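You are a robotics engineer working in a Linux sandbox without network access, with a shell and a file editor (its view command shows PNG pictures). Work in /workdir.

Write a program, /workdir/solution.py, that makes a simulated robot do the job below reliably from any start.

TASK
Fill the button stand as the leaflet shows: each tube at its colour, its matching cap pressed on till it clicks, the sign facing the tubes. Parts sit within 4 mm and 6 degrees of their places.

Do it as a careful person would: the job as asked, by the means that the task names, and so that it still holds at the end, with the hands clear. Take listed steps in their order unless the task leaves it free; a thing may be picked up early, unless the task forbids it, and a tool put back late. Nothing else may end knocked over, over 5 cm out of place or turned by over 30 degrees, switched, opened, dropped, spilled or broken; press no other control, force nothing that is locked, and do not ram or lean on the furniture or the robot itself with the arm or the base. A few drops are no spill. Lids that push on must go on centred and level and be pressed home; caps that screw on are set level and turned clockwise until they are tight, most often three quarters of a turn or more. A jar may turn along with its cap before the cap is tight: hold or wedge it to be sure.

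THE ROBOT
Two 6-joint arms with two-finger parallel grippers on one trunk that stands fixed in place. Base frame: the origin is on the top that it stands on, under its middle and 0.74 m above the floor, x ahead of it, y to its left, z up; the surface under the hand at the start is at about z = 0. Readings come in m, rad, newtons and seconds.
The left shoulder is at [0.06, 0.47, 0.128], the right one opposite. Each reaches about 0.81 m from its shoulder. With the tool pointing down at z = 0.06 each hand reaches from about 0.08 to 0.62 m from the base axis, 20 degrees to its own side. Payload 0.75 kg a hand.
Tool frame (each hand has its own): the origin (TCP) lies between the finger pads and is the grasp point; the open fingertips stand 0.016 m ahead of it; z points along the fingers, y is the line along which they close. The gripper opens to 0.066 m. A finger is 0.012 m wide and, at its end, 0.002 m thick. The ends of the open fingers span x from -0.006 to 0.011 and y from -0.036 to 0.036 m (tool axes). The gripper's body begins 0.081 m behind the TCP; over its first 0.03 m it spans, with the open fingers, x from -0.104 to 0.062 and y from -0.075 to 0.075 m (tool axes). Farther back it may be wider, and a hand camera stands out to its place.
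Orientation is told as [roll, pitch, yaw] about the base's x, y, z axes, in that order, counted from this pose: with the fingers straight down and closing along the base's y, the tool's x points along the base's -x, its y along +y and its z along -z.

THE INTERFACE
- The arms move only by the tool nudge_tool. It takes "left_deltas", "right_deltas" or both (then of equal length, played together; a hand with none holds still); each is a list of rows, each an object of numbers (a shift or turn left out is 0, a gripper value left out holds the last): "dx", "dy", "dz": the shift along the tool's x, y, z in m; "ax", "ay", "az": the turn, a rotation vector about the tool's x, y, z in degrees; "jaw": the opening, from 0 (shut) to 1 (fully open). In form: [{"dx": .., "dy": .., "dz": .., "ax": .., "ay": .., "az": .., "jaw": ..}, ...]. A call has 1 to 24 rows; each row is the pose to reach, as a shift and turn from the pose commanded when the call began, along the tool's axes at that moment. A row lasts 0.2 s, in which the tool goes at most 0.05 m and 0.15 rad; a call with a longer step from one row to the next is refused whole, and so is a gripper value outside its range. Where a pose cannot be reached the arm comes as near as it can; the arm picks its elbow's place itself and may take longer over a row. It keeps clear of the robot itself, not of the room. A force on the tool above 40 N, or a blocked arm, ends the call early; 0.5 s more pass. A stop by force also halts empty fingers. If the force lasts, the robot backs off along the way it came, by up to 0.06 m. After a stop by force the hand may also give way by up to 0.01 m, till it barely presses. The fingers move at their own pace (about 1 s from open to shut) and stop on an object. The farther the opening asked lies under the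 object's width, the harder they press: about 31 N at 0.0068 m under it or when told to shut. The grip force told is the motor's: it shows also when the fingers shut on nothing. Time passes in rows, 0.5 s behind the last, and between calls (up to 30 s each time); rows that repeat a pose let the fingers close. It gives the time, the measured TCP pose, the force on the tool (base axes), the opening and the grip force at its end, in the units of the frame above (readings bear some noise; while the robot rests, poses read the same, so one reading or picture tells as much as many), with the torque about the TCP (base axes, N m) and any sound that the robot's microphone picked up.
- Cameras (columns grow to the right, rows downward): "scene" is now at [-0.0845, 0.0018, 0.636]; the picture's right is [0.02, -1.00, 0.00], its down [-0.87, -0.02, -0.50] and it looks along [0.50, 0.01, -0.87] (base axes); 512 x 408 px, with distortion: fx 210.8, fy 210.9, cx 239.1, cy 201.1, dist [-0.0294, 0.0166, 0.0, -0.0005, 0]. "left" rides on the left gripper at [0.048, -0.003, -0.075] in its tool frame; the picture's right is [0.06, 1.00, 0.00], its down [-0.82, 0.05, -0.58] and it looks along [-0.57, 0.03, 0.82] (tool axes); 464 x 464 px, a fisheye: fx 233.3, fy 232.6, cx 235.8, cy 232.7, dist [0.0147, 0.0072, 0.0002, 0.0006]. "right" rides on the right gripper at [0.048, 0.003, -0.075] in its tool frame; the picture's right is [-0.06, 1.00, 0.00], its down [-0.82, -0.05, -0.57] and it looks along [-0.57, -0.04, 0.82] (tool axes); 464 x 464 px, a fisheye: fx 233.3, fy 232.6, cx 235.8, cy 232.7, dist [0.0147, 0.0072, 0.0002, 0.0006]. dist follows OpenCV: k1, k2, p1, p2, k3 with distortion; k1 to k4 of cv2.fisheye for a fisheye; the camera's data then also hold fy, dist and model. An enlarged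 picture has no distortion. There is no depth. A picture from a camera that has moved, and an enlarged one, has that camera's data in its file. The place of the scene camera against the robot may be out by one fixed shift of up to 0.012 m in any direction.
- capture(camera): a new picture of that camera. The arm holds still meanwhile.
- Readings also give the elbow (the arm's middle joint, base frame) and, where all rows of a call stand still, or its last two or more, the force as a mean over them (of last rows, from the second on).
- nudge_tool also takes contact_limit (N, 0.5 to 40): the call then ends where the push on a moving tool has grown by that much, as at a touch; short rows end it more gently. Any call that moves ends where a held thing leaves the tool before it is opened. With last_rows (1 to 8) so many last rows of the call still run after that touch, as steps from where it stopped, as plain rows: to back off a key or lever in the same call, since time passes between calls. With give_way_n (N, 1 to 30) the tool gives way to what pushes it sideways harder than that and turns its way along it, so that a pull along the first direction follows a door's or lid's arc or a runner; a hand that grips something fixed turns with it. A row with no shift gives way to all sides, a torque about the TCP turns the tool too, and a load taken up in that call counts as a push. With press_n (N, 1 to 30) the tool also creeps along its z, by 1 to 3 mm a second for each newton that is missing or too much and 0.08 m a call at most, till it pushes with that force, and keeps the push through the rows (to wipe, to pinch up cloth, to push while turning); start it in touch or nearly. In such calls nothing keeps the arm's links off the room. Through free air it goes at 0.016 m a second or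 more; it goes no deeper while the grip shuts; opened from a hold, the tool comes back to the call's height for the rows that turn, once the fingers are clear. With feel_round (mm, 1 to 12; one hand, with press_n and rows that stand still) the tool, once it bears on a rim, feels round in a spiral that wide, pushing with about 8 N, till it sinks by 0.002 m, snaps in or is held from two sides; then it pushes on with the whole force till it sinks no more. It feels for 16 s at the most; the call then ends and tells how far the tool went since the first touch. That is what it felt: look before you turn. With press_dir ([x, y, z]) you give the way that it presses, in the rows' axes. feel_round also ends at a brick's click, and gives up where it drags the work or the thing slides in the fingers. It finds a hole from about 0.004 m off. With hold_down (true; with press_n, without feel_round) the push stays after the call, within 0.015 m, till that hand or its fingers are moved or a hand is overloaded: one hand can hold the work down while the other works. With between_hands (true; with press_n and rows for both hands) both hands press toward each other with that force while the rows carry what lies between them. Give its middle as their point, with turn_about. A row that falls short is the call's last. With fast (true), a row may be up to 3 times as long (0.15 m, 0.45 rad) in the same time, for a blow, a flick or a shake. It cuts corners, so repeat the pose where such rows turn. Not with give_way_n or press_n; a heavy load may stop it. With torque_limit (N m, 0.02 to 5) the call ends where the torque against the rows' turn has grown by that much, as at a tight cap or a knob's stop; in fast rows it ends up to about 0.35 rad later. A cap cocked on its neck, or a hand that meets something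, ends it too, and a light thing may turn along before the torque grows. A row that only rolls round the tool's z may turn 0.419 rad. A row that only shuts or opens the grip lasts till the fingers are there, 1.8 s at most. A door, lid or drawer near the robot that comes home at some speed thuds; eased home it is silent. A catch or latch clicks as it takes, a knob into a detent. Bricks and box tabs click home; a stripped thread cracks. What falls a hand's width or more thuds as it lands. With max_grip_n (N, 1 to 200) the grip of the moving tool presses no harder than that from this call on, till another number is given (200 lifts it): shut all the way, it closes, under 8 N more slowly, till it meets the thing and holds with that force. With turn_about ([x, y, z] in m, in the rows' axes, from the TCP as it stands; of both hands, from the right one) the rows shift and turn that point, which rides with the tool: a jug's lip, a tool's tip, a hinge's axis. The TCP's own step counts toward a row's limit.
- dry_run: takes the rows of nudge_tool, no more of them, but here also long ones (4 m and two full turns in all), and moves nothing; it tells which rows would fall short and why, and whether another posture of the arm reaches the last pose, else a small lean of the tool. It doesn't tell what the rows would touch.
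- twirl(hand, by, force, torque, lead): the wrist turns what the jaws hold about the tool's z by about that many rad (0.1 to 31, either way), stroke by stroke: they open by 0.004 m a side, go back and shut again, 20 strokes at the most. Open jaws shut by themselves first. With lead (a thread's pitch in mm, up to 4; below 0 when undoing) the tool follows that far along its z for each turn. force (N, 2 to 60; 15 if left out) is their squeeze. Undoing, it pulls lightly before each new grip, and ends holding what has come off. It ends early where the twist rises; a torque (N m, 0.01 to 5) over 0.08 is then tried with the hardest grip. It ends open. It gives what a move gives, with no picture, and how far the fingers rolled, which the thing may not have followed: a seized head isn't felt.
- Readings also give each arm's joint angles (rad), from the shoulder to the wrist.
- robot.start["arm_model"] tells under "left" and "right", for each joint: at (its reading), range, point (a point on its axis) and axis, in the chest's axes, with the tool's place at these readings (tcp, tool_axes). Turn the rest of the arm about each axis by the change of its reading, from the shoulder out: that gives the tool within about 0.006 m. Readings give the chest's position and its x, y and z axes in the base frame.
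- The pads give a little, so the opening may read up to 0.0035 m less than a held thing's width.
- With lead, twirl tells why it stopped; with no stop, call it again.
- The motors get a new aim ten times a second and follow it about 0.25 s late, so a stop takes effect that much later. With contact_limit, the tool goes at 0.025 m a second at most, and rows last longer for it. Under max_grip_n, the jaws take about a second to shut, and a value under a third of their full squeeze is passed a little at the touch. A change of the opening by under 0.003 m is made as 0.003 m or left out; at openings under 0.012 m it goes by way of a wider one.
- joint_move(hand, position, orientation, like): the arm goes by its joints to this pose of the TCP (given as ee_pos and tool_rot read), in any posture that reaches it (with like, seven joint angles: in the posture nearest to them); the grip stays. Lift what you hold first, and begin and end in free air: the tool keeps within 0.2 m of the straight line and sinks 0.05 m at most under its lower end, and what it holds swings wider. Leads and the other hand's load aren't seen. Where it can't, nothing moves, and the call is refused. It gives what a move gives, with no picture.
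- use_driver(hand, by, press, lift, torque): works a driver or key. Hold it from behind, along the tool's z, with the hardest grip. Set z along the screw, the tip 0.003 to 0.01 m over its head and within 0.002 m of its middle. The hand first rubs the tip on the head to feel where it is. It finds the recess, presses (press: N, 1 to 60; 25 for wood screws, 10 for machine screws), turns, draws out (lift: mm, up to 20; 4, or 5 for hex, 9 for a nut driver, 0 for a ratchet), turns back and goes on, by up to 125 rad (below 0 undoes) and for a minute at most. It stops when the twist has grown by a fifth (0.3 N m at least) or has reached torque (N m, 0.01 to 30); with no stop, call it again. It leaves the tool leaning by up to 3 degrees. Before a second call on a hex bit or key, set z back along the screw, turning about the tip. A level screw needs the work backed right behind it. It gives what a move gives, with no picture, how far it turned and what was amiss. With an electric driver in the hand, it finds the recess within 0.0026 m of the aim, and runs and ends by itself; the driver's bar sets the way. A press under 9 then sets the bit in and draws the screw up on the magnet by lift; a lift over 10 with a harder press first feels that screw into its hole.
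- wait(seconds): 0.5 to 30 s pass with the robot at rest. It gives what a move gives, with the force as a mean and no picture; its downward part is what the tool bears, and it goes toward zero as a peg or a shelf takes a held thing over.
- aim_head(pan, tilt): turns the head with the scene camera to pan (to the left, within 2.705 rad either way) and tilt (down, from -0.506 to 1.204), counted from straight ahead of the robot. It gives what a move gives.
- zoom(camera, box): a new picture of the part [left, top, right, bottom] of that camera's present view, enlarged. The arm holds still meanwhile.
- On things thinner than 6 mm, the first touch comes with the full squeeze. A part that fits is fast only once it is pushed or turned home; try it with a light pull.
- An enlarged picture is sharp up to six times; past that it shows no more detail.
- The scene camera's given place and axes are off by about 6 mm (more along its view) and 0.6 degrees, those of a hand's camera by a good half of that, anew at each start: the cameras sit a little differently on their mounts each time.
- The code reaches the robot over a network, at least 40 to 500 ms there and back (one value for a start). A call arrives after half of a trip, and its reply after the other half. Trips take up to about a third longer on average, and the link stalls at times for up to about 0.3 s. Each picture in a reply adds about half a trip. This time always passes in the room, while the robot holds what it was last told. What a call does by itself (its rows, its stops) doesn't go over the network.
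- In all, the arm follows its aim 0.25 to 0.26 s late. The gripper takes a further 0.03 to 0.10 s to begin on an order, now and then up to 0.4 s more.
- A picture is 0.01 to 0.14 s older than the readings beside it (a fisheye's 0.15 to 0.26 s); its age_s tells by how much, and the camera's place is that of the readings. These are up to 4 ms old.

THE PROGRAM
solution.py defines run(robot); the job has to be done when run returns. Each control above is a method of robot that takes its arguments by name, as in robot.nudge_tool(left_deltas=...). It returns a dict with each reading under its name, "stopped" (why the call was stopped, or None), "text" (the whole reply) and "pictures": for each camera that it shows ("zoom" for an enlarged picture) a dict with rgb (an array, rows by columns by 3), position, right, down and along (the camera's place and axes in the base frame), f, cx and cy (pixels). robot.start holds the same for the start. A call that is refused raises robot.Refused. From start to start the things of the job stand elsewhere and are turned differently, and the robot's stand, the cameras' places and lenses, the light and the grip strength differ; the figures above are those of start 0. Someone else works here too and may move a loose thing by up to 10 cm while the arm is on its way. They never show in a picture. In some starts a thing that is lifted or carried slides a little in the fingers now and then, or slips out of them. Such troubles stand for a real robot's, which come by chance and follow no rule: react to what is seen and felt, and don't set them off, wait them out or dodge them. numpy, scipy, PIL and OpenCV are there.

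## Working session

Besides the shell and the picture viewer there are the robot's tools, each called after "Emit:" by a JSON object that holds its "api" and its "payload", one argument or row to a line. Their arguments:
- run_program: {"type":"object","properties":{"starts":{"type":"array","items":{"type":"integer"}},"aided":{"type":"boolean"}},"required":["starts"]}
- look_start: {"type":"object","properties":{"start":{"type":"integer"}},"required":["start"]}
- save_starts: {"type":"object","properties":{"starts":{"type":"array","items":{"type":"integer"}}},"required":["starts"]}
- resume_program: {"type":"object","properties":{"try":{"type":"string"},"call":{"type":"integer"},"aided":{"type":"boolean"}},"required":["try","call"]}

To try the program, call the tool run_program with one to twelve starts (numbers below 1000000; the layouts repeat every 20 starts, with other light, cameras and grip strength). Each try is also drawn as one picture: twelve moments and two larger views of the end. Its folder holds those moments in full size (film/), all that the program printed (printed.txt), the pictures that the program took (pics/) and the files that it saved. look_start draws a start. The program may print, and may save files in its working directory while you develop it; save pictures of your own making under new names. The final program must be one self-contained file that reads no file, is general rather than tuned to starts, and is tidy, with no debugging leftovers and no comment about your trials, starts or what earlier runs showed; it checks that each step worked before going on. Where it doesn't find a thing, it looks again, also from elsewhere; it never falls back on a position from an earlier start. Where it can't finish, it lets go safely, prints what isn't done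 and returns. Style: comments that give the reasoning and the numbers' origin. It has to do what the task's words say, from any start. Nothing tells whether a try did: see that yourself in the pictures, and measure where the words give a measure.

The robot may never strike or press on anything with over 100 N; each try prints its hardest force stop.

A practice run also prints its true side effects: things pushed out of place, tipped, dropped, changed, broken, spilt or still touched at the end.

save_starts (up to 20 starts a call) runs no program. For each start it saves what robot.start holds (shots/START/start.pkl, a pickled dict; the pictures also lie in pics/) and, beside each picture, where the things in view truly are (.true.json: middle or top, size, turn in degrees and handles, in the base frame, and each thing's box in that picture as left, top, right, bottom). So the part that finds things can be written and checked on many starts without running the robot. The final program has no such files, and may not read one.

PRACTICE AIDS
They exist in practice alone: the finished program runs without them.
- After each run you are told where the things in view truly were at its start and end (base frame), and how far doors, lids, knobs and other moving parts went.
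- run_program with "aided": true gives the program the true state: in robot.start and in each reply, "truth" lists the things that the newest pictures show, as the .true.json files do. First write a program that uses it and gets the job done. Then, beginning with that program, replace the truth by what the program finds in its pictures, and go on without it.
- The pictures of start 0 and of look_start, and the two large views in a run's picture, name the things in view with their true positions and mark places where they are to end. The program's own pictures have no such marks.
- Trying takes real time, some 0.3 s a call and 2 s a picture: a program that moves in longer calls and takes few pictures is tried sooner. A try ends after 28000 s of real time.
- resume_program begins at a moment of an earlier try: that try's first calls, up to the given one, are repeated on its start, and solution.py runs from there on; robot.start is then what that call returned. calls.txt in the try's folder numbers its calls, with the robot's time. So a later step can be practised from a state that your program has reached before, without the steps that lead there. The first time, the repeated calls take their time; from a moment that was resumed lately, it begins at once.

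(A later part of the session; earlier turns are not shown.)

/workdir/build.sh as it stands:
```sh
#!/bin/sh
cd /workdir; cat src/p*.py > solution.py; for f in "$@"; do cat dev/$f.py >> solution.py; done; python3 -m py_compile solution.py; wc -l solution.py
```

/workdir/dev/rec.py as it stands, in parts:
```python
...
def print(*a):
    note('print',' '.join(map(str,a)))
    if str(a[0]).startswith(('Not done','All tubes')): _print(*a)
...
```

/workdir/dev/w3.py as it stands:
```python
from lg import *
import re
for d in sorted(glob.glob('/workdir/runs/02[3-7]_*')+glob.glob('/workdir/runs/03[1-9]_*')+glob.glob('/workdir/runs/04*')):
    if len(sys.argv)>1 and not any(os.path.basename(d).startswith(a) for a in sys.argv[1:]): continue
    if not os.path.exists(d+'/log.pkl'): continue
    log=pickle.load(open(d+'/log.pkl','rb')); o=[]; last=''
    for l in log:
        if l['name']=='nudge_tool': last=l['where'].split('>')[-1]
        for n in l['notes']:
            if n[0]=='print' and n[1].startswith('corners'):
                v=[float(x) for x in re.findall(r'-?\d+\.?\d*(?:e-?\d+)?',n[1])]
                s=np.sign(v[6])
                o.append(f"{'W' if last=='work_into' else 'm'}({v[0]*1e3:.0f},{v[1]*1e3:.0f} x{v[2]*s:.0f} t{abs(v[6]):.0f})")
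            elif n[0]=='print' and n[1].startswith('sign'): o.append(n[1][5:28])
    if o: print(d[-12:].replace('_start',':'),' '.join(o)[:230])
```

View /workdir/runs/034_start200/film.png

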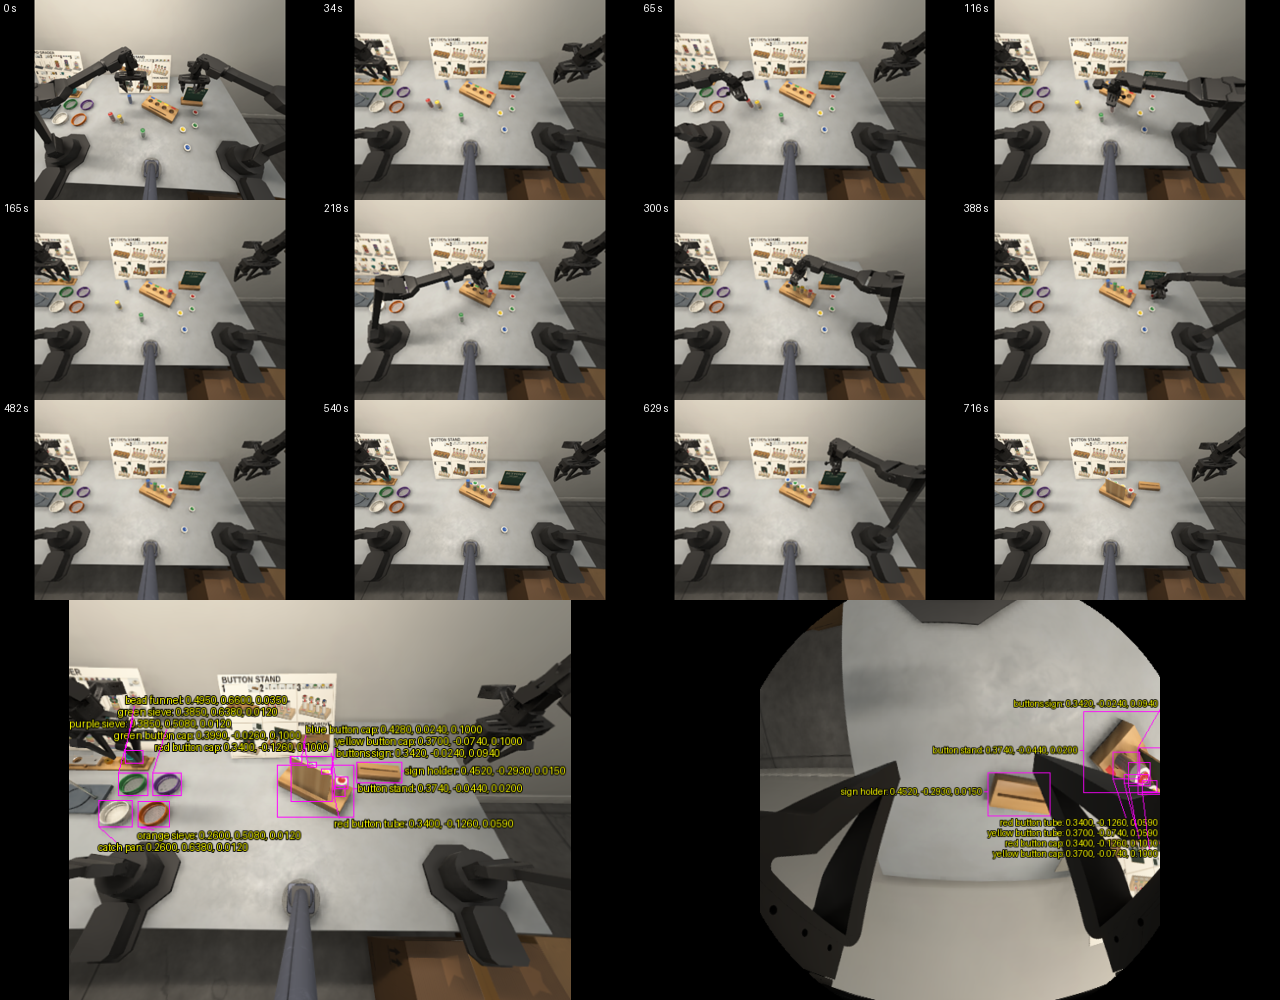

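```bash
cd /workdir/runs/034_start200; ls . film; head -c 600 calls.txt; grep -c snap calls.txt; ls pics | head -5; ls pics | wc -l; du -sh . ..; df -h /workdir | tail -1
```

```text
.:
calls.txt
film
film.png
pics
printed.txt
solution.py

film:
00_0s.png
01_34s.png
02_65s.png
03_116s.png
04_165s.png
05_218s.png
06_300s.png
07_388s.png
08_482s.png
09_540s.png
10_629s.png
11_716s.png
1 4.2 s nudge_tool
2 7.6 s nudge_tool
3 9.1 s aim_head
4 9.5 s capture
5 10.2 s zoom
6 10.8 s zoom
7 11.6 s zoom
8 12.1 s zoom
9 14.9 s zoom
10 20.3 s nudge_tool
11 20.7 s capture
12 23.6 s nudge_tool
13 24.0 s capture
14 27.9 s nudge_tool
15 28.3 s capture
16 33.8 s nudge_tool
17 34.2 s capture
18 34.7 s zoom
19 35.5 s zoom
20 36.1 s zoom
21 38.7 s zoom
22 43.7 s nudge_tool
23 44.1 s capture
24 47.0 s nudge_tool
25 47.4 s capture
26 51.3 s nudge_tool
27 51.6 s capture
28 56.4 s nudge_tool
29 56.8 s capture
30 57.3 s zoom
31 58.1 s zoom
32 58.6 s zoom
33 61.3 s zoom
34 64.9 s nudge_tool
35 65.0
000_left.json
000_left.png
000_right.json
000_right.png
000_scene.json
318
50M	.
5.0G	..
/dev/vda        252G  6.6G   75G   9% /
```

Emit:
{"api": "run_program", "payload": {
  "starts": [210,211,212,213,214,215,216,217,218,219]
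}}

```text
start 210: the program ran to its end; ended at 687 s after 390 calls; force stops 0; side effects: none; picture: runs/035_start210/film.png
truly, at the start (base frame, m): button stand middle [0.391, -0.097, 0.02], turned 168.0 degrees; red button tube middle [0.447, 0.19, 0.045], turned -102.0 degrees; yellow button tube middle [0.35, 0.226, 0.045], turned 156.0 degrees; green button tube middle [0.139, 0.012, 0.045], turned 136.0 degrees; blue button tube middle [0.464, 0.126, 0.045], turned 36.0 degrees; buttons sign middle [0.492, -0.364, 0.085], turned -95.0 degrees; red button cap middle [0.387, -0.249, 0.01], turned -114.0 degrees; yellow button cap middle [0.298, -0.224, 0.01], turned 177.0 degrees; green button cap middle [0.22, -0.293, 0.01], turned -76.0 degrees; blue button cap middle [0.091, -0.281, 0.01], turned -74.0 degrees; sign holder middle [0.492, -0.364, 0.015], turned -95.0 degrees; leaflet middle [0.653, -0.009, 0.133], turned -93.0 degrees; purple sieve middle [0.385, 0.458, 0.012], turned 35.0 degrees; orange sieve middle [0.26, 0.458, 0.012], turned -65.0 degrees
truly, at the end (base frame, m): button stand middle [0.391, -0.097, 0.02], turned 168.0 degrees; red button tube middle [0.479, -0.103, 0.059], turned -162.0 degrees; yellow button tube middle [0.423, -0.091, 0.059], turned 84.0 degrees; green button tube middle [0.365, -0.08, 0.059], turned 93.0 degrees; blue button tube middle [0.308, -0.068, 0.059], turned 23.0 degrees; buttons sign middle [0.382, -0.136, 0.094], turned 168.0 degrees; red button cap middle [0.479, -0.103, 0.1], turned -81.0 degrees; yellow button cap middle [0.423, -0.091, 0.1], turned 166.0 degrees; green button cap middle [0.365, -0.08, 0.1], turned -87.0 degrees; blue button cap middle [0.308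, -0.068, 0.1], turned -115.0 degrees; orange sieve middle [0.26, 0.458, 0.012], turned -65.0 degrees; purple sieve middle [0.385, 0.458, 0.012], turned 35.0 degrees; catch pan middle [0.26, 0.588, 0.012], turned -90.0 degrees; green sieve middle [0.385, 0.588, 0.012], turned -15.0 degrees; sign holder middle [0.489, -0.364, 0.015], turned -95.0 degrees; bead funnel middle [0.495, 0.61, 0.035], turned -90.0 degrees
All tubes, caps and the sign are in place.

start 211: the program ran to its end; ended at 657 s after 364 calls; force stops 0; side effects: none; picture: runs/035_start211/film.png
truly, at the start (base frame, m): button stand middle [0.318, -0.06, 0.02], turned -101.0 degrees; red button tube middle [0.361, 0.215, 0.045], turned -164.0 degrees; yellow button tube middle [0.243, 0.309, 0.045], turned -96.0 degrees; green button tube middle [0.164, 0.082, 0.045], turned 89.0 degrees; blue button tube middle [0.325, 0.146, 0.045], turned 58.0 degrees; buttons sign middle [0.46, -0.288, 0.085], turned -91.0 degrees; red button cap middle [0.377, -0.281, 0.01], turned -83.0 degrees; yellow button cap middle [0.315, -0.292, 0.01], turned -22.0 degrees; green button cap middle [0.312, -0.377, 0.01], turned -152.0 degrees; blue button cap middle [0.191, -0.276, 0.01], turned -175.0 degrees; sign holder middle [0.46, -0.288, 0.015], turned -91.0 degrees; leaflet middle [0.623, -0.059, 0.133], turned -93.0 degrees
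truly, at the end (base frame, m): button stand middle [0.318, -0.06, 0.02], turned -101.0 degrees; red button tube middle [0.322, 0.027, 0.059], turned -159.0 degrees; yellow button tube middle [0.311, -0.029, 0.059], turned -122.0 degrees; green button tube middle [0.3, -0.087, 0.059], turned 78.0 degrees; blue button tube middle [0.29, -0.144, 0.059], turned 1.0 degrees; buttons sign middle [0.353, -0.067, 0.094], turned -101.0 degrees; red button cap middle [0.322, 0.027, 0.1], turned -18.0 degrees; yellow button cap middle [0.311, -0.029, 0.1], turned 12.0 degrees; green button cap middle [0.3, -0.087, 0.1], turned -89.0 degrees; blue button cap middle [0.29, -0.144, 0.1], turned 175.0 degrees; orange sieve middle [0.26, 0.508, 0.012], turned -65.0 degrees; purple sieve middle [0.385, 0.508, 0.012], turned 35.0 degrees; catch pan middle [0.26, 0.638, 0.012], turned -90.0 degrees; sign holder middle [0.457, -0.289, 0.015], turned -91.0 degrees; green sieve middle [0.385, 0.638, 0.012], turned -15.0 degrees; bead funnel middle [0.495, 0.66, 0.035], turned -90.0 degrees
red tube: it met the hole's rim
All tubes, caps and the sign are in place.

start 212: the program ran to its end; ended at 1097 s after 535 calls; force stops 0; side effects: none; picture: runs/035_start212/film.png
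truly, at the start (base frame, m): button stand middle [0.417, -0.079, 0.02], turned -80.0 degrees; red button tube middle [0.25, 0.268, 0.045], turned -164.0 degrees; yellow button tube middle [0.315, 0.251, 0.045], turned 75.0 degrees; green button tube middle [0.237, 0.051, 0.045], turned 110.0 degrees; blue button tube middle [0.22, 0.185, 0.045], turned 124.0 degrees; buttons sign middle [0.443, -0.347, 0.085], turned -88.0 degrees; red button cap middle [0.349, -0.293, 0.01], turned -135.0 degrees; yellow button cap middle [0.213, -0.208, 0.01], turned 41.0 degrees; green button cap middle [0.314, -0.37, 0.01], turned 32.0 degrees; blue button cap middle [0.167, -0.356, 0.01], turned -75.0 degrees; leaflet middle [0.655, -0.023, 0.133], turned -87.0 degrees; sign holder middle [0.443, -0.347, 0.015], turned -88.0 degrees; purple sieve middle [0.385, 0.458, 0.012], turned 35.0 degrees; orange sieve middle [0.26, 0.458, 0.012], turned -65.0 degrees
truly, at the end (base frame, m): button stand middle [0.417, -0.079, 0.02], turned -80.0 degrees; red button tube middle [0.391, 0.006, 0.059], turned -153.0 degrees; yellow button tube middle [0.4, -0.053, 0.059], turned 80.0 degrees; green button tube middle [0.409, -0.11, 0.059], turned 90.0 degrees; blue button tube middle [0.419, -0.167, 0.059], turned 104.0 degrees; buttons sign middle [0.454, -0.072, 0.094], turned -80.0 degrees; red button cap middle [0.391, 0.006, 0.1], turned -64.0 degrees; yellow button cap middle [0.4, -0.053, 0.1], turned 50.0 degrees; green button cap middle [0.409, -0.11, 0.1], turned 89.0 degrees; blue button cap middle [0.419, -0.167, 0.1], turned -96.0 degrees; orange sieve middle [0.26, 0.458, 0.012], turned -65.0 degrees; purple sieve middle [0.385, 0.458, 0.012], turned 35.0 degrees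; catch pan middle [0.26, 0.588, 0.012], turned -90.0 degrees; green sieve middle [0.385, 0.588, 0.012], turned -15.0 degrees; sign holder middle [0.435, -0.347, 0.015], turned -88.0 degrees; bead funnel middle [0.495, 0.61, 0.035], turned -90.0 degrees
yellow tube: it met the hole's rim
blue cap: it isn't between the fingers
blue cap: it isn't between the fingers
sign: no camera shows its face
sign: no camera shows its face
All tubes, caps and the sign are in place.

start 213: the program ran to its end; ended at 644 s after 329 calls; force stops 0; side effects: none; picture: runs/035_start213/film.png
truly, at the start (base frame, m): button stand middle [0.211, 0.043, 0.02], turned -179.0 degrees; red button tube middle [0.126, 0.311, 0.045], turned 9.0 degrees; yellow button tube middle [0.431, 0.31, 0.045], turned -168.0 degrees; green button tube middle [0.229, 0.231, 0.045], turned 93.0 degrees; blue button tube middle [0.329, 0.345, 0.045], turned 99.0 degrees; buttons sign middle [0.484, -0.165, 0.085], turned -55.0 degrees; red button cap middle [0.164, -0.105, 0.01], turned -5.0 degrees; yellow button cap middle [0.235, -0.091, 0.01], turned 76.0 degrees; green button cap middle [0.306, -0.254, 0.01], turned -63.0 degrees; blue button cap middle [0.058, -0.197, 0.01], turned -36.0 degrees; sign holder middle [0.484, -0.165, 0.015], turned -55.0 degrees; leaflet middle [0.587, 0.222, 0.133], turned -94.0 degrees
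truly, at the end (base frame, m): button stand middle [0.211, 0.043, 0.02], turned -179.0 degrees; red button tube middle [0.297, 0.057, 0.059], turned 25.0 degrees; yellow button tube middle [0.24, 0.055, 0.059], turned 179.0 degrees; green button tube middle [0.182, 0.055, 0.059], turned 109.0 degrees; blue button tube middle [0.124, 0.054, 0.059], turned 130.0 degrees; buttons sign middle [0.211, 0.006, 0.094], turned -179.0 degrees; red button cap middle [0.297, 0.057, 0.1], turned -2.0 degrees; yellow button cap middle [0.24, 0.055, 0.1], turned 108.0 degrees; green button cap middle [0.182, 0.055, 0.1], turned -60.0 degrees; blue button cap middle [0.124, 0.054, 0.1], turned -124.0 degrees; purple sieve middle [0.335, 0.608, 0.012], turned 35.0 degrees; orange sieve middle [0.21, 0.608, 0.012], turned -65.0 degrees; green sieve middle [0.335, 0.738, 0.012], turned -15.0 degrees; catch pan middle [0.21, 0.738, 0.012], turned -90.0 degrees; leaflet middle [0.587, 0.222, 0.133], turned -94.0 degrees; sign holder middle [0.483, -0.166, 0.015], turned -55.0 degrees
All tubes, caps and the sign are in place.

start 214: the program ran to its end; ended at 618 s after 369 calls; force stops 0; side effects: none; picture: runs/035_start214/film.png
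truly, at the start (base frame, m): button stand middle [0.269, 0.055, 0.02], turned 18.0 degrees; red button tube middle [0.323, 0.293, 0.045], turned -52.0 degrees; yellow button tube middle [0.431, 0.357, 0.045], turned 88.0 degrees; green button tube middle [0.259, 0.241, 0.045], turned -28.0 degrees; blue button tube middle [0.374, 0.189, 0.045], turned 26.0 degrees; buttons sign middle [0.549, -0.191, 0.085], turned -103.0 degrees; red button cap middle [0.417, -0.129, 0.01], turned -168.0 degrees; yellow button cap middle [0.271, -0.143, 0.01], turned -95.0 degrees; green button cap middle [0.408, -0.227, 0.01], turned 104.0 degrees; blue button cap middle [0.175, -0.104, 0.01], turned -29.0 degrees; leaflet middle [0.615, 0.141, 0.133], turned -76.0 degrees; sign holder middle [0.549, -0.191, 0.015], turned -103.0 degrees; purple sieve middle [0.385, 0.558, 0.012], turned 35.0 degrees; orange sieve middle [0.26, 0.558, 0.012], turned -65.0 degrees
truly, at the end (base frame, m): button stand middle [0.269, 0.055, 0.02], turned 18.0 degrees; red button tube middle [0.19, 0.016, 0.059], turned -65.0 degrees; yellow button tube middle [0.245, 0.034, 0.059], turned -12.0 degrees; green button tube middle [0.3, 0.053, 0.059], turned 6.0 degrees; blue button tube middle [0.356, 0.071, 0.059], turned 59.0 degrees; buttons sign middle [0.256, 0.091, 0.094], turned 18.0 degrees; red button cap middle [0.19, 0.016, 0.1], turned -150.0 degrees; yellow button cap middle [0.245, 0.034, 0.1], turned -89.0 degrees; green button cap middle [0.3, 0.053, 0.1], turned 138.0 degrees; blue button cap middle [0.356, 0.071, 0.1], turned 34.0 degrees; orange sieve middle [0.26, 0.558, 0.012], turned -65.0 degrees; purple sieve middle [0.385, 0.558, 0.012], turned 35.0 degrees; catch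 pan middle [0.26, 0.688, 0.012], turned -90.0 degrees; green sieve middle [0.385, 0.688, 0.012], turned -15.0 degrees; bead funnel middle [0.495, 0.71, 0.035], turned -90.0 degrees; sign holder middle [0.55, -0.192, 0.015], turned -103.0 degrees
yellow cap: it isn't where it was
All tubes, caps and the sign are in place.

start 215: the program ran to its end; ended at 621 s after 372 calls; force stops 0; side effects: none; picture: runs/035_start215/film.png
truly, at the start (base frame, m): button stand middle [0.217, 0.08, 0.02], turned -4.0 degrees; red button tube middle [0.175, 0.351, 0.045], turned -177.0 degrees; yellow button tube middle [0.332, 0.395, 0.045], turned -79.0 degrees; green button tube middle [0.292, 0.192, 0.045], turned 8.0 degrees; blue button tube middle [0.355, 0.232, 0.045], turned 149.0 degrees; buttons sign middle [0.377, -0.11, 0.085], turned -88.0 degrees; red button cap middle [0.255, -0.134, 0.01], turned 91.0 degrees; yellow button cap middle [0.195, -0.065, 0.01], turned 177.0 degrees; green button cap middle [0.351, -0.261, 0.01], turned -24.0 degrees; blue button cap middle [0.167, -0.164, 0.01], turned 69.0 degrees; sign holder middle [0.377, -0.11, 0.015], turned -88.0 degrees; leaflet middle [0.533, 0.222, 0.133], turned -78.0 degrees; purple sieve middle [0.335, 0.608, 0.012], turned 35.0 degrees; orange sieve middle [0.21, 0.608, 0.012], turned -65.0 degrees
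truly, at the end (base frame, m): button stand middle [0.216, 0.08, 0.02], turned -4.0 degrees; red button tube middle [0.128, 0.074, 0.059], turned 150.0 degrees; yellow button tube middle [0.186, 0.071, 0.059], turned -98.0 degrees; green button tube middle [0.245, 0.066, 0.059], turned -11.0 degrees; blue button tube middle [0.303, 0.061, 0.059], turned 157.0 degrees; buttons sign middle [0.218, 0.117, 0.094], turned -4.0 degrees; red button cap middle [0.128, 0.074, 0.1], turned 138.0 degrees; yellow button cap middle [0.186, 0.071, 0.1], turned -156.0 degrees; green button cap middle [0.245, 0.066, 0.1], turned -88.0 degrees; blue button cap middle [0.303, 0.061, 0.1], turned 108.0 degrees; purple sieve middle [0.335, 0.608, 0.012], turned 35.0 degrees; orange sieve middle [0.21, 0.608, 0.012], turned -65.0 degrees; leaflet middle [0.533, 0.222, 0.133], turned -78.0 degrees; green sieve middle [0.335, 0.738, 0.012], turned -15.0 degrees; catch pan middle [0.21, 0.738, 0.012], turned -90.0 degrees; bead funnel middle [0.445, 0.76, 0.035], turned -90.0 degrees
red tube: it met the hole's rim
red tube: it met the hole's rim
red cap: it isn't where it was
All tubes, caps and the sign are in place.

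start 216: the program ran to its end; ended at 603 s after 326 calls; force stops 0; side effects: none; picture: runs/035_start216/film.png
truly, at the start (base frame, m): button stand middle [0.288, 0.001, 0.02], turned 6.0 degrees; red button tube middle [0.314, 0.285, 0.045], turned 146.0 degrees; yellow button tube middle [0.416, 0.272, 0.045], turned 101.0 degrees; green button tube middle [0.339, 0.2, 0.045], turned 61.0 degrees; blue button tube middle [0.384, 0.132, 0.045], turned 115.0 degrees; buttons sign middle [0.455, -0.327, 0.085], turned -80.0 degrees; red button cap middle [0.305, -0.129, 0.01], turned -87.0 degrees; yellow button cap middle [0.25, -0.215, 0.01], turned 2.0 degrees; green button cap middle [0.415, -0.183, 0.01], turned 45.0 degrees; blue button cap middle [0.173, -0.236, 0.01], turned -51.0 degrees; sign holder middle [0.455, -0.327, 0.015], turned -80.0 degrees; leaflet middle [0.585, 0.055, 0.133], turned -89.0 degrees; orange sieve middle [0.26, 0.508, 0.012], turned -65.0 degrees; purple sieve middle [0.385, 0.508, 0.012], turned 35.0 degrees
truly, at the end (base frame, m): button stand middle [0.288, 0.001, 0.02], turned 6.0 degrees; red button tube middle [0.203, -0.02, 0.059], turned 106.0 degrees; yellow button tube middle [0.261, -0.013, 0.059], turned 108.0 degrees; green button tube middle [0.318, -0.008, 0.059], turned 81.0 degrees; blue button tube middle [0.376, 0.0, 0.059], turned 136.0 degrees; buttons sign middle [0.284, 0.039, 0.094], turned 6.0 degrees; red button cap middle [0.203, -0.02, 0.1], turned -67.0 degrees; yellow button cap middle [0.261, -0.013, 0.1], turned -21.0 degrees; green button cap middle [0.318, -0.008, 0.1], turned -24.0 degrees; blue button cap middle [0.376, 0.0, 0.1], turned -120.0 degrees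; orange sieve middle [0.26, 0.508, 0.012], turned -65.0 degrees; purple sieve middle [0.385, 0.508, 0.012], turned 35.0 degrees; sign holder middle [0.452, -0.328, 0.015], turned -80.0 degrees; catch pan middle [0.26, 0.638, 0.012], turned -90.0 degrees; green sieve middle [0.385, 0.638, 0.012], turned -15.0 degrees; bead funnel middle [0.495, 0.66, 0.035], turned -90.0 degrees
All tubes, caps and the sign are in place.

start 217: the program ran to its end; ended at 710 s after 370 calls; force stops 0; side effects: none; picture: runs/035_start217/film.png
truly, at the start (base frame, m): button stand middle [0.297, 0.006, 0.02], turned -162.0 degrees; red button tube middle [0.208, 0.242, 0.045], turned -34.0 degrees; yellow button tube middle [0.281, 0.317, 0.045], turned 30.0 degrees; green button tube middle [0.284, 0.188, 0.045], turned -75.0 degrees; blue button tube middle [0.417, 0.169, 0.045], turned 19.0 degrees; buttons sign middle [0.561, -0.224, 0.085], turned -101.0 degrees; red button cap middle [0.346, -0.181, 0.01], turned -49.0 degrees; yellow button cap middle [0.222, -0.187, 0.01], turned -36.0 degrees; green button cap middle [0.414, -0.333, 0.01], turned -137.0 degrees; blue button cap middle [0.145, -0.276, 0.01], turned 63.0 degrees; leaflet middle [0.623, 0.169, 0.133], turned -87.0 degrees; sign holder middle [0.561, -0.224, 0.015], turned -101.0 degrees
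truly, at the end (base frame, m): button stand middle [0.297, 0.006, 0.02], turned -162.0 degrees; red button tube middle [0.377, 0.044, 0.059], turned -30.0 degrees; yellow button tube middle [0.321, 0.027, 0.059], turned 33.0 degrees; green button tube middle [0.266, 0.009, 0.059], turned -58.0 degrees; blue button tube middle [0.21, -0.009, 0.059], turned 35.0 degrees; buttons sign middle [0.308, -0.03, 0.094], turned -162.0 degrees; red button cap middle [0.377, 0.044, 0.1], turned 16.0 degrees; yellow button cap middle [0.321, 0.027, 0.1], turned -70.0 degrees; green button cap middle [0.266, 0.009, 0.1], turned -90.0 degrees; blue button cap middle [0.21, -0.009, 0.1], turned 84.0 degrees; orange sieve middle [0.26, 0.558, 0.012], turned -65.0 degrees; purple sieve middle [0.385, 0.558, 0.012], turned 35.0 degrees; catch pan middle [0.26, 0.688, 0.012], turned -90.0 degrees; green sieve middle [0.385, 0.688, 0.012], turned -15.0 degrees; bead funnel middle [0.495, 0.71, 0.035], turned -90.0 degrees; sign holder middle [0.558, -0.224, 0.015], turned -102.0 degrees
blue tube: it met the hole's rim
yellow cap: the yellow cap left the fingers
All tubes, caps and the sign are in place.

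start 218: the program ran to its end; ended at 683 s after 406 calls; force stops 0; side effects: none; picture: runs/035_start218/film.png
truly, at the start (base frame, m): button stand middle [0.387, 0.061, 0.02], turned -178.0 degrees; red button tube middle [0.356, 0.176, 0.045], turned 157.0 degrees; yellow button tube middle [0.491, 0.186, 0.045], turned -167.0 degrees; green button tube middle [0.273, 0.172, 0.045], turned -42.0 degrees; blue button tube middle [0.41, 0.281, 0.045], turned -34.0 degrees; buttons sign middle [0.573, -0.143, 0.085], turned -89.0 degrees; red button cap middle [0.436, -0.136, 0.01], turned 16.0 degrees; yellow button cap middle [0.199, -0.026, 0.01], turned -58.0 degrees; green button cap middle [0.429, -0.273, 0.01], turned 91.0 degrees; blue button cap middle [0.175, -0.205, 0.01], turned 50.0 degrees; sign holder middle [0.573, -0.143, 0.015], turned -89.0 degrees; leaflet middle [0.647, 0.187, 0.133], turned -91.0 degrees
truly, at the end (base frame, m): button stand middle [0.387, 0.061, 0.02], turned -178.0 degrees; red button tube middle [0.474, 0.076, 0.059], turned 145.0 degrees; yellow button tube middle [0.416, 0.074, 0.059], turned 179.0 degrees; green button tube middle [0.358, 0.073, 0.059], turned -27.0 degrees; blue button tube middle [0.3, 0.071, 0.059], turned -47.0 degrees; buttons sign middle [0.387, 0.026, 0.094], turned -178.0 degrees; red button cap middle [0.474, 0.076, 0.1], turned 109.0 degrees; yellow button cap middle [0.416, 0.074, 0.1], turned -58.0 degrees; green button cap middle [0.358, 0.073, 0.1], turned 153.0 degrees; blue button cap middle [0.3, 0.071, 0.1], turned 82.0 degrees; orange sieve middle [0.26, 0.558, 0.012], turned -65.0 degrees; purple sieve middle [0.385, 0.558, 0.012], turned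 35.0 degrees; catch pan middle [0.26, 0.688, 0.012], turned -90.0 degrees; green sieve middle [0.385, 0.688, 0.012], turned -15.0 degrees; bead funnel middle [0.495, 0.71, 0.035], turned -90.0 degrees
All tubes, caps and the sign are in place.

start 219: the program ran to its end; ended at 774 s after 405 calls; force stops 0; side effects: none; picture: runs/035_start219/film.png
truly, at the start (base frame, m): button stand middle [0.4, -0.107, 0.02], turned -131.0 degrees; red button tube middle [0.485, 0.11, 0.045], turned -113.0 degrees; yellow button tube middle [0.38, 0.228, 0.045], turned -104.0 degrees; green button tube middle [0.21, 0.057, 0.045], turned -73.0 degrees; blue button tube middle [0.376, 0.136, 0.045], turned -99.0 degrees; buttons sign middle [0.479, -0.34, 0.085], turned -75.0 degrees; red button cap middle [0.371, -0.279, 0.01], turned -73.0 degrees; yellow button cap middle [0.188, -0.192, 0.01], turned 70.0 degrees; green button cap middle [0.347, -0.359, 0.01], turned -154.0 degrees; blue button cap middle [0.226, -0.283, 0.01], turned 70.0 degrees; leaflet middle [0.653, -0.006, 0.133], turned -92.0 degrees; sign holder middle [0.479, -0.34, 0.015], turned -75.0 degrees
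truly, at the end (base frame, m): button stand middle [0.4, -0.107, 0.02], turned -131.0 degrees; red button tube middle [0.449, -0.033, 0.059], turned -172.0 degrees; yellow button tube middle [0.41, -0.077, 0.059], turned -177.0 degrees; green button tube middle [0.372, -0.121, 0.059], turned -99.0 degrees; blue button tube middle [0.334, -0.164, 0.059], turned -157.0 degrees; buttons sign middle [0.427, -0.13, 0.094], turned -131.0 degrees; red button cap middle [0.449, -0.033, 0.1], turned -117.0 degrees; yellow button cap middle [0.41, -0.077, 0.1], turned 43.0 degrees; green button cap middle [0.372, -0.121, 0.1], turned -135.0 degrees; blue button cap middle [0.334, -0.164, 0.1], turned 42.0 degrees; orange sieve middle [0.26, 0.458, 0.012], turned -65.0 degrees; purple sieve middle [0.385, 0.458, 0.012], turned 35.0 degrees; catch pan middle [0.26, 0.588, 0.012], turned -90.0 degrees; green sieve middle [0.385, 0.588, 0.012], turned -15.0 degrees; sign holder middle [0.475, -0.341, 0.015], turned -75.0 degrees; bead funnel middle [0.495, 0.61, 0.035], turned -90.0 degrees
All tubes, caps and the sign are in place.
```

```bash
cd /workdir/dev; cat > ue.py <<'E'
# errors of unaided tries from the told end positions (mm): start sx sy yaw | 4 tubes x y | sign x y yaw
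import sys, numpy as np
for l in sys.stdin:
    v=[float(x) for x in l.split()]
    if not v: continue
    n,sx,sy,a=v[:4]; c,s=np.cos(np.radians(a)),np.sin(np.radians(a)); R=np.array([[c,-s],[s,c]])
    P=(np.reshape(v[4:14],(5,2))-[sx,sy])@R
    W=np.array([[-87,-12],[-29,-12],[29,-12],[87,-12],[0,38]])
    e=np.linalg.norm(P-W,axis=1)
    print(int(n),'tubes',e[:4].round(1),'sign',e[4].round(1),'turn',(v[14]-a+180)%360-180)
E
python3 ue.py <<'E'
200 374 -44 59 340 -126 370 -74 399 -26 428 24 342 -24 59
210 391 -97 168 479 -103 423 -91 365 -80 308 -68 382 -136 168
211 318 -60 -101 322 27 311 -29 300 -87 290 -144 353 -67 -101
212 417 -79 -80 391 6 400 -53 409 -110 419 -167 454 -72 -80
213 211 43 -179 297 57 240 55 182 55 124 54 211 6 -179
214 269 55 18 190 16 245 34 300 53 356 71 256 91 18
215 216 80 -4 128 74 186 71 245 66 303 61 218 117 -4
216 288 1 6 203 -20 261 -13 318 -8 376 0 284 39 6
217 297 6 -162 377 44 321 27 266 9 210 -9 308 -30 -162
218 387 61 -178 474 76 416 74 358 73 300 71 387 26 -178
219 400 -107 -131 449 -33 410 -77 372 -121 334 -164 427 -130 -131
E
cd ..; cp solution.py old/final_v1.py
```

```text
200 tubes [1.4 1.2 0.7 1.2] sign 0.7 turn 0.0
210 tubes [0.5 1.2 0.8 0.9] sign 2.1 turn 0.0
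211 tubes [1.1 0.8 1.1 1. ] sign 2.3 turn 0.0
212 tubes [1.7 0.5 1.3 1.3] sign 0.6 turn 0.0
213 tubes [0.9 0.5 0.5 0.6] sign 1.2 turn 0.0
214 tubes [0.7 0.6 0.5 0.8] sign 1.3 turn 0.0
215 tubes [0.4 1.  0.9 1.4] sign 1.1 turn 0.0
216 tubes [0.3 1.1 0.1 1.9] sign 0.2 turn 0.0
217 tubes [1.  0.6 0.6 0.7] sign 0.8 turn 0.0
218 tubes [0.5 0.4 1.1 1.1] sign 3.3 turn 0.0
219 tubes [1.1 0.2 0.1 0.8] sign 2.6 turn 0.0
```

```bash
cd /workdir; ./build.sh rec
```

```text
2066 solution.py
```

Emit:
{"api": "run_program", "payload": {
  "starts": [212,152],
  "aided": true
}}

```text
start 212: the program ran to its end; ended at 924 s after 452 calls; force stops 0; side effects: none; picture: runs/036_start212/film.png
truly, at the start (base frame, m): button stand middle [0.417, -0.079, 0.02], turned -80.0 degrees; red button tube middle [0.25, 0.268, 0.045], turned -164.0 degrees; yellow button tube middle [0.315, 0.251, 0.045], turned 75.0 degrees; green button tube middle [0.237, 0.051, 0.045], turned 110.0 degrees; blue button tube middle [0.22, 0.185, 0.045], turned 124.0 degrees; buttons sign middle [0.443, -0.347, 0.085], turned -88.0 degrees; red button cap middle [0.349, -0.293, 0.01], turned -135.0 degrees; yellow button cap middle [0.213, -0.208, 0.01], turned 41.0 degrees; green button cap middle [0.314, -0.37, 0.01], turned 32.0 degrees; blue button cap middle [0.167, -0.356, 0.01], turned -75.0 degrees; leaflet middle [0.655, -0.023, 0.133], turned -87.0 degrees; sign holder middle [0.443, -0.347, 0.015], turned -88.0 degrees; purple sieve middle [0.385, 0.458, 0.012], turned 35.0 degrees; orange sieve middle [0.26, 0.458, 0.012], turned -65.0 degrees
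truly, at the end (base frame, m): button stand middle [0.417, -0.079, 0.02], turned -80.0 degrees; red button tube middle [0.391, 0.005, 0.059], turned 157.0 degrees; yellow button tube middle [0.401, -0.052, 0.059], turned 85.0 degrees; green button tube middle [0.41, -0.109, 0.059], turned 90.0 degrees; blue button tube middle [0.419, -0.167, 0.059], turned 103.0 degrees; buttons sign middle [0.456, -0.073, 0.094], turned -81.0 degrees; red button cap middle [0.391, 0.005, 0.1], turned -82.0 degrees; yellow button cap middle [0.401, -0.052, 0.1], turned 50.0 degrees; green button cap middle [0.41, -0.109, 0.1], turned 88.0 degrees; blue button cap middle [0.419, -0.167, 0.1], turned -95.0 degrees; orange sieve middle [0.26, 0.458, 0.012], turned -65.0 degrees; purple sieve middle [0.385, 0.458, 0.012], turned 35.0 degrees; catch pan middle [0.26, 0.588, 0.012], turned -90.0 degrees; sign holder middle [0.437, -0.347, 0.015], turned -88.0 degrees; green sieve middle [0.385, 0.588, 0.012], turned -15.0 degrees; bead funnel middle [0.495, 0.61, 0.035], turned -90.0 degrees
All tubes, caps and the sign are in place.

start 152: the program ran to its end; ended at 641 s after 377 calls; force stops 0; side effects: none; picture: runs/036_start152/film.png
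truly, at the start (base frame, m): button stand middle [0.417, -0.079, 0.02], turned -80.0 degrees; red button tube middle [0.25, 0.268, 0.045], turned -164.0 degrees; yellow button tube middle [0.315, 0.251, 0.045], turned 75.0 degrees; green button tube middle [0.237, 0.051, 0.045], turned 110.0 degrees; blue button tube middle [0.22, 0.185, 0.045], turned 124.0 degrees; buttons sign middle [0.443, -0.347, 0.085], turned -88.0 degrees; red button cap middle [0.349, -0.293, 0.01], turned -135.0 degrees; yellow button cap middle [0.213, -0.208, 0.01], turned 41.0 degrees; green button cap middle [0.314, -0.37, 0.01], turned 32.0 degrees; blue button cap middle [0.167, -0.356, 0.01], turned -75.0 degrees; sign holder middle [0.443, -0.347, 0.015], turned -88.0 degrees; leaflet middle [0.655, -0.023, 0.133], turned -87.0 degrees
truly, at the end (base frame, m): button stand middle [0.417, -0.079, 0.02], turned -80.0 degrees; red button tube middle [0.391, 0.005, 0.059], turned -155.0 degrees; yellow button tube middle [0.4, -0.052, 0.059], turned 82.0 degrees; green button tube middle [0.409, -0.11, 0.059], turned 90.0 degrees; blue button tube middle [0.42, -0.167, 0.059], turned 104.0 degrees; buttons sign middle [0.454, -0.073, 0.094], turned -80.0 degrees; red button cap middle [0.391, 0.005, 0.1], turned -64.0 degrees; yellow button cap middle [0.4, -0.052, 0.1], turned 50.0 degrees; green button cap middle [0.409, -0.11, 0.1], turned 88.0 degrees; blue button cap middle [0.42, -0.167, 0.1], turned -80.0 degrees; orange sieve middle [0.26, 0.458, 0.012], turned -65.0 degrees; purple sieve middle [0.385, 0.458, 0.012], turned 35.0 degrees; catch pan middle [0.26, 0.588, 0.012], turned -90.0 degrees; sign holder middle [0.439, -0.347, 0.015], turned -87.0 degrees; green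 sieve middle [0.385, 0.588, 0.012], turned -15.0 degrees; bead funnel middle [0.495, 0.61, 0.035], turned -90.0 degrees
All tubes, caps and the sign are in place.
```

```bash
cd /workdir/dev; python3 sm.py 036; python3 w3.py 036; cd ../runs/035_start212; awk '{printf "%s:%s ", $1, substr($4,1,1)}' calls.txt | cut -d' ' -f330-535; ls pics | grep png | tail -75 | tr '\n' ' '
```

```text
036_start152 377 snaps 4  tube[1.0 0.5 1.3 0.4] t0 cap[1.1 0.6 1.3 0.5] t0 sign[0.5 -0.7 0.0] t0 
     165:blue tube: it met the hole's rim
     277:blue cap: it isn't between the fingers
     293:blue cap: it isn't between the fingers
036_start212 452 snaps 4  tube[1.0 1.0 0.7 1.3] t0 cap[1.1 1.0 0.7 1.3] t0 sign[0.9 1.2 0.0] t2 
     295:blue cap: it isn't between the fingers
     311:blue cap: it isn't between the fingers
     384:sign: no camera shows its face
036:152 m(-34,-31 x-2 t1) m(-15,11 x-11 t11) W(-4,14 x-0 t7) m(16,26 x-1 t4) m(25,26 x0 t0)
036:212 m(-38,-36 x-6 t1)  no camera shows its fa m(-23,-21 x-7 t1) m(-5,21 x-10 t11) W(-3,13 x0 t6) m(18,26 x-1 t4) m(27,27 x1 t0)
330:c 331:z 332:z 333:z 334:z 335:n 336:c 337:n 338:n 339:c 340:n 341:n 342:c 343:n 344:n 345:n 346:c 347:z 348:z 349:z 350:z 351:n 352:c 353:n 354:n 355:c 356:n 357:c 358:n 359:n 360:n 361:n 362:c 363:n 364:n 365:c 366:n 367:n 368:n 369:n 370:n 371:n 372:n 373:c 374:n 375:c 376:z 377:z 378:z 379:z 380:n 381:c 382:n 383:n 384:n 385:n 386:c 387:n 388:n 389:n 390:n 391:n 392:c 393:z 394:n 395:c 396:z 397:z 398:n 399:n 400:n 401:n 402:c 403:z 404:z 405:n 406:n 407:c 408:z 409:z 410:n 411:n 412:c 413:z 414:z 415:n 416:n 417:n 418:n 419:c 420:z 421:z 422:z 423:n 424:c 425:z 426:n 427:c 428:z 429:z 430:n 431:n 432:n 433:c 434:z 435:z 436:n 437:c 438:z 439:z 440:n 441:n 442:c 443:z 444:z 445:n 446:n 447:n 448:n 449:c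 450:z 451:z 452:z 453:n 454:c 455:z 456:n 457:c 458:z 459:z 460:n 461:n 462:n 463:n 464:c 465:z 466:z 467:n 468:n 469:n 470:n 471:c 472:z 473:z 474:n 475:n 476:n 477:n 478:c 479:z 480:z 481:n 482:n 483:n 484:n 485:c 486:z 487:z 488:n 489:n 490:c 491:z 492:z 493:n 494:n 495:n 496:n 497:n 498:n 499:n 500:c 501:z 502:z 503:n 504:n 505:c 506:z 507:z 508:n 509:n 510:c 511:z 512:z 513:n 514:n 515:n 516:c 517:z 518:z 519:n 520:c 521:z 522:z 523:n 524:c 525:z 526:z 527:n 528:n 529:n 530:n 531:n 532:n 533:z 534:z 535:n
438_zoom.png 440_right.png 441_zoom.png 442_zoom.png 448_right.png 449_zoom.png 450_zoom.png 453_right.png 454_zoom.png 455_zoom.png 458_right.png 459_zoom.png 460_zoom.png 465_scene.png 466_zoom.png 467_zoom.png 468_zoom.png 470_left.png 471_zoom.png 473_right.png 474_zoom.png 475_zoom.png 479_right.png 480_zoom.png 481_zoom.png 483_right.png 484_zoom.png 485_zoom.png 488_right.png 489_zoom.png 490_zoom.png 496_scene.png 497_zoom.png 498_zoom.png 499_zoom.png 501_left.png 502_zoom.png 504_right.png 505_zoom.png 506_zoom.png 511_right.png 512_zoom.png 513_zoom.png 518_right.png 519_zoom.png 520_zoom.png 526_right.png 527_zoom.png 528_zoom.png 533_right.png 534_zoom.png 535_zoom.png 538_right.png 539_zoom.png 540_zoom.png 548_right.png 549_zoom.png 551_zoom.png 554_right.png 555_zoom.png 556_zoom.png 559_right.png 560_zoom.png 561_zoom.png 565_right.png 566_zoom.png 567_zoom.png 569_right.png 570_zoom.png 571_zoom.png 573_right.png 574_zoom.png 575_zoom.png 583_zoom.png 584_zoom.png 
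```

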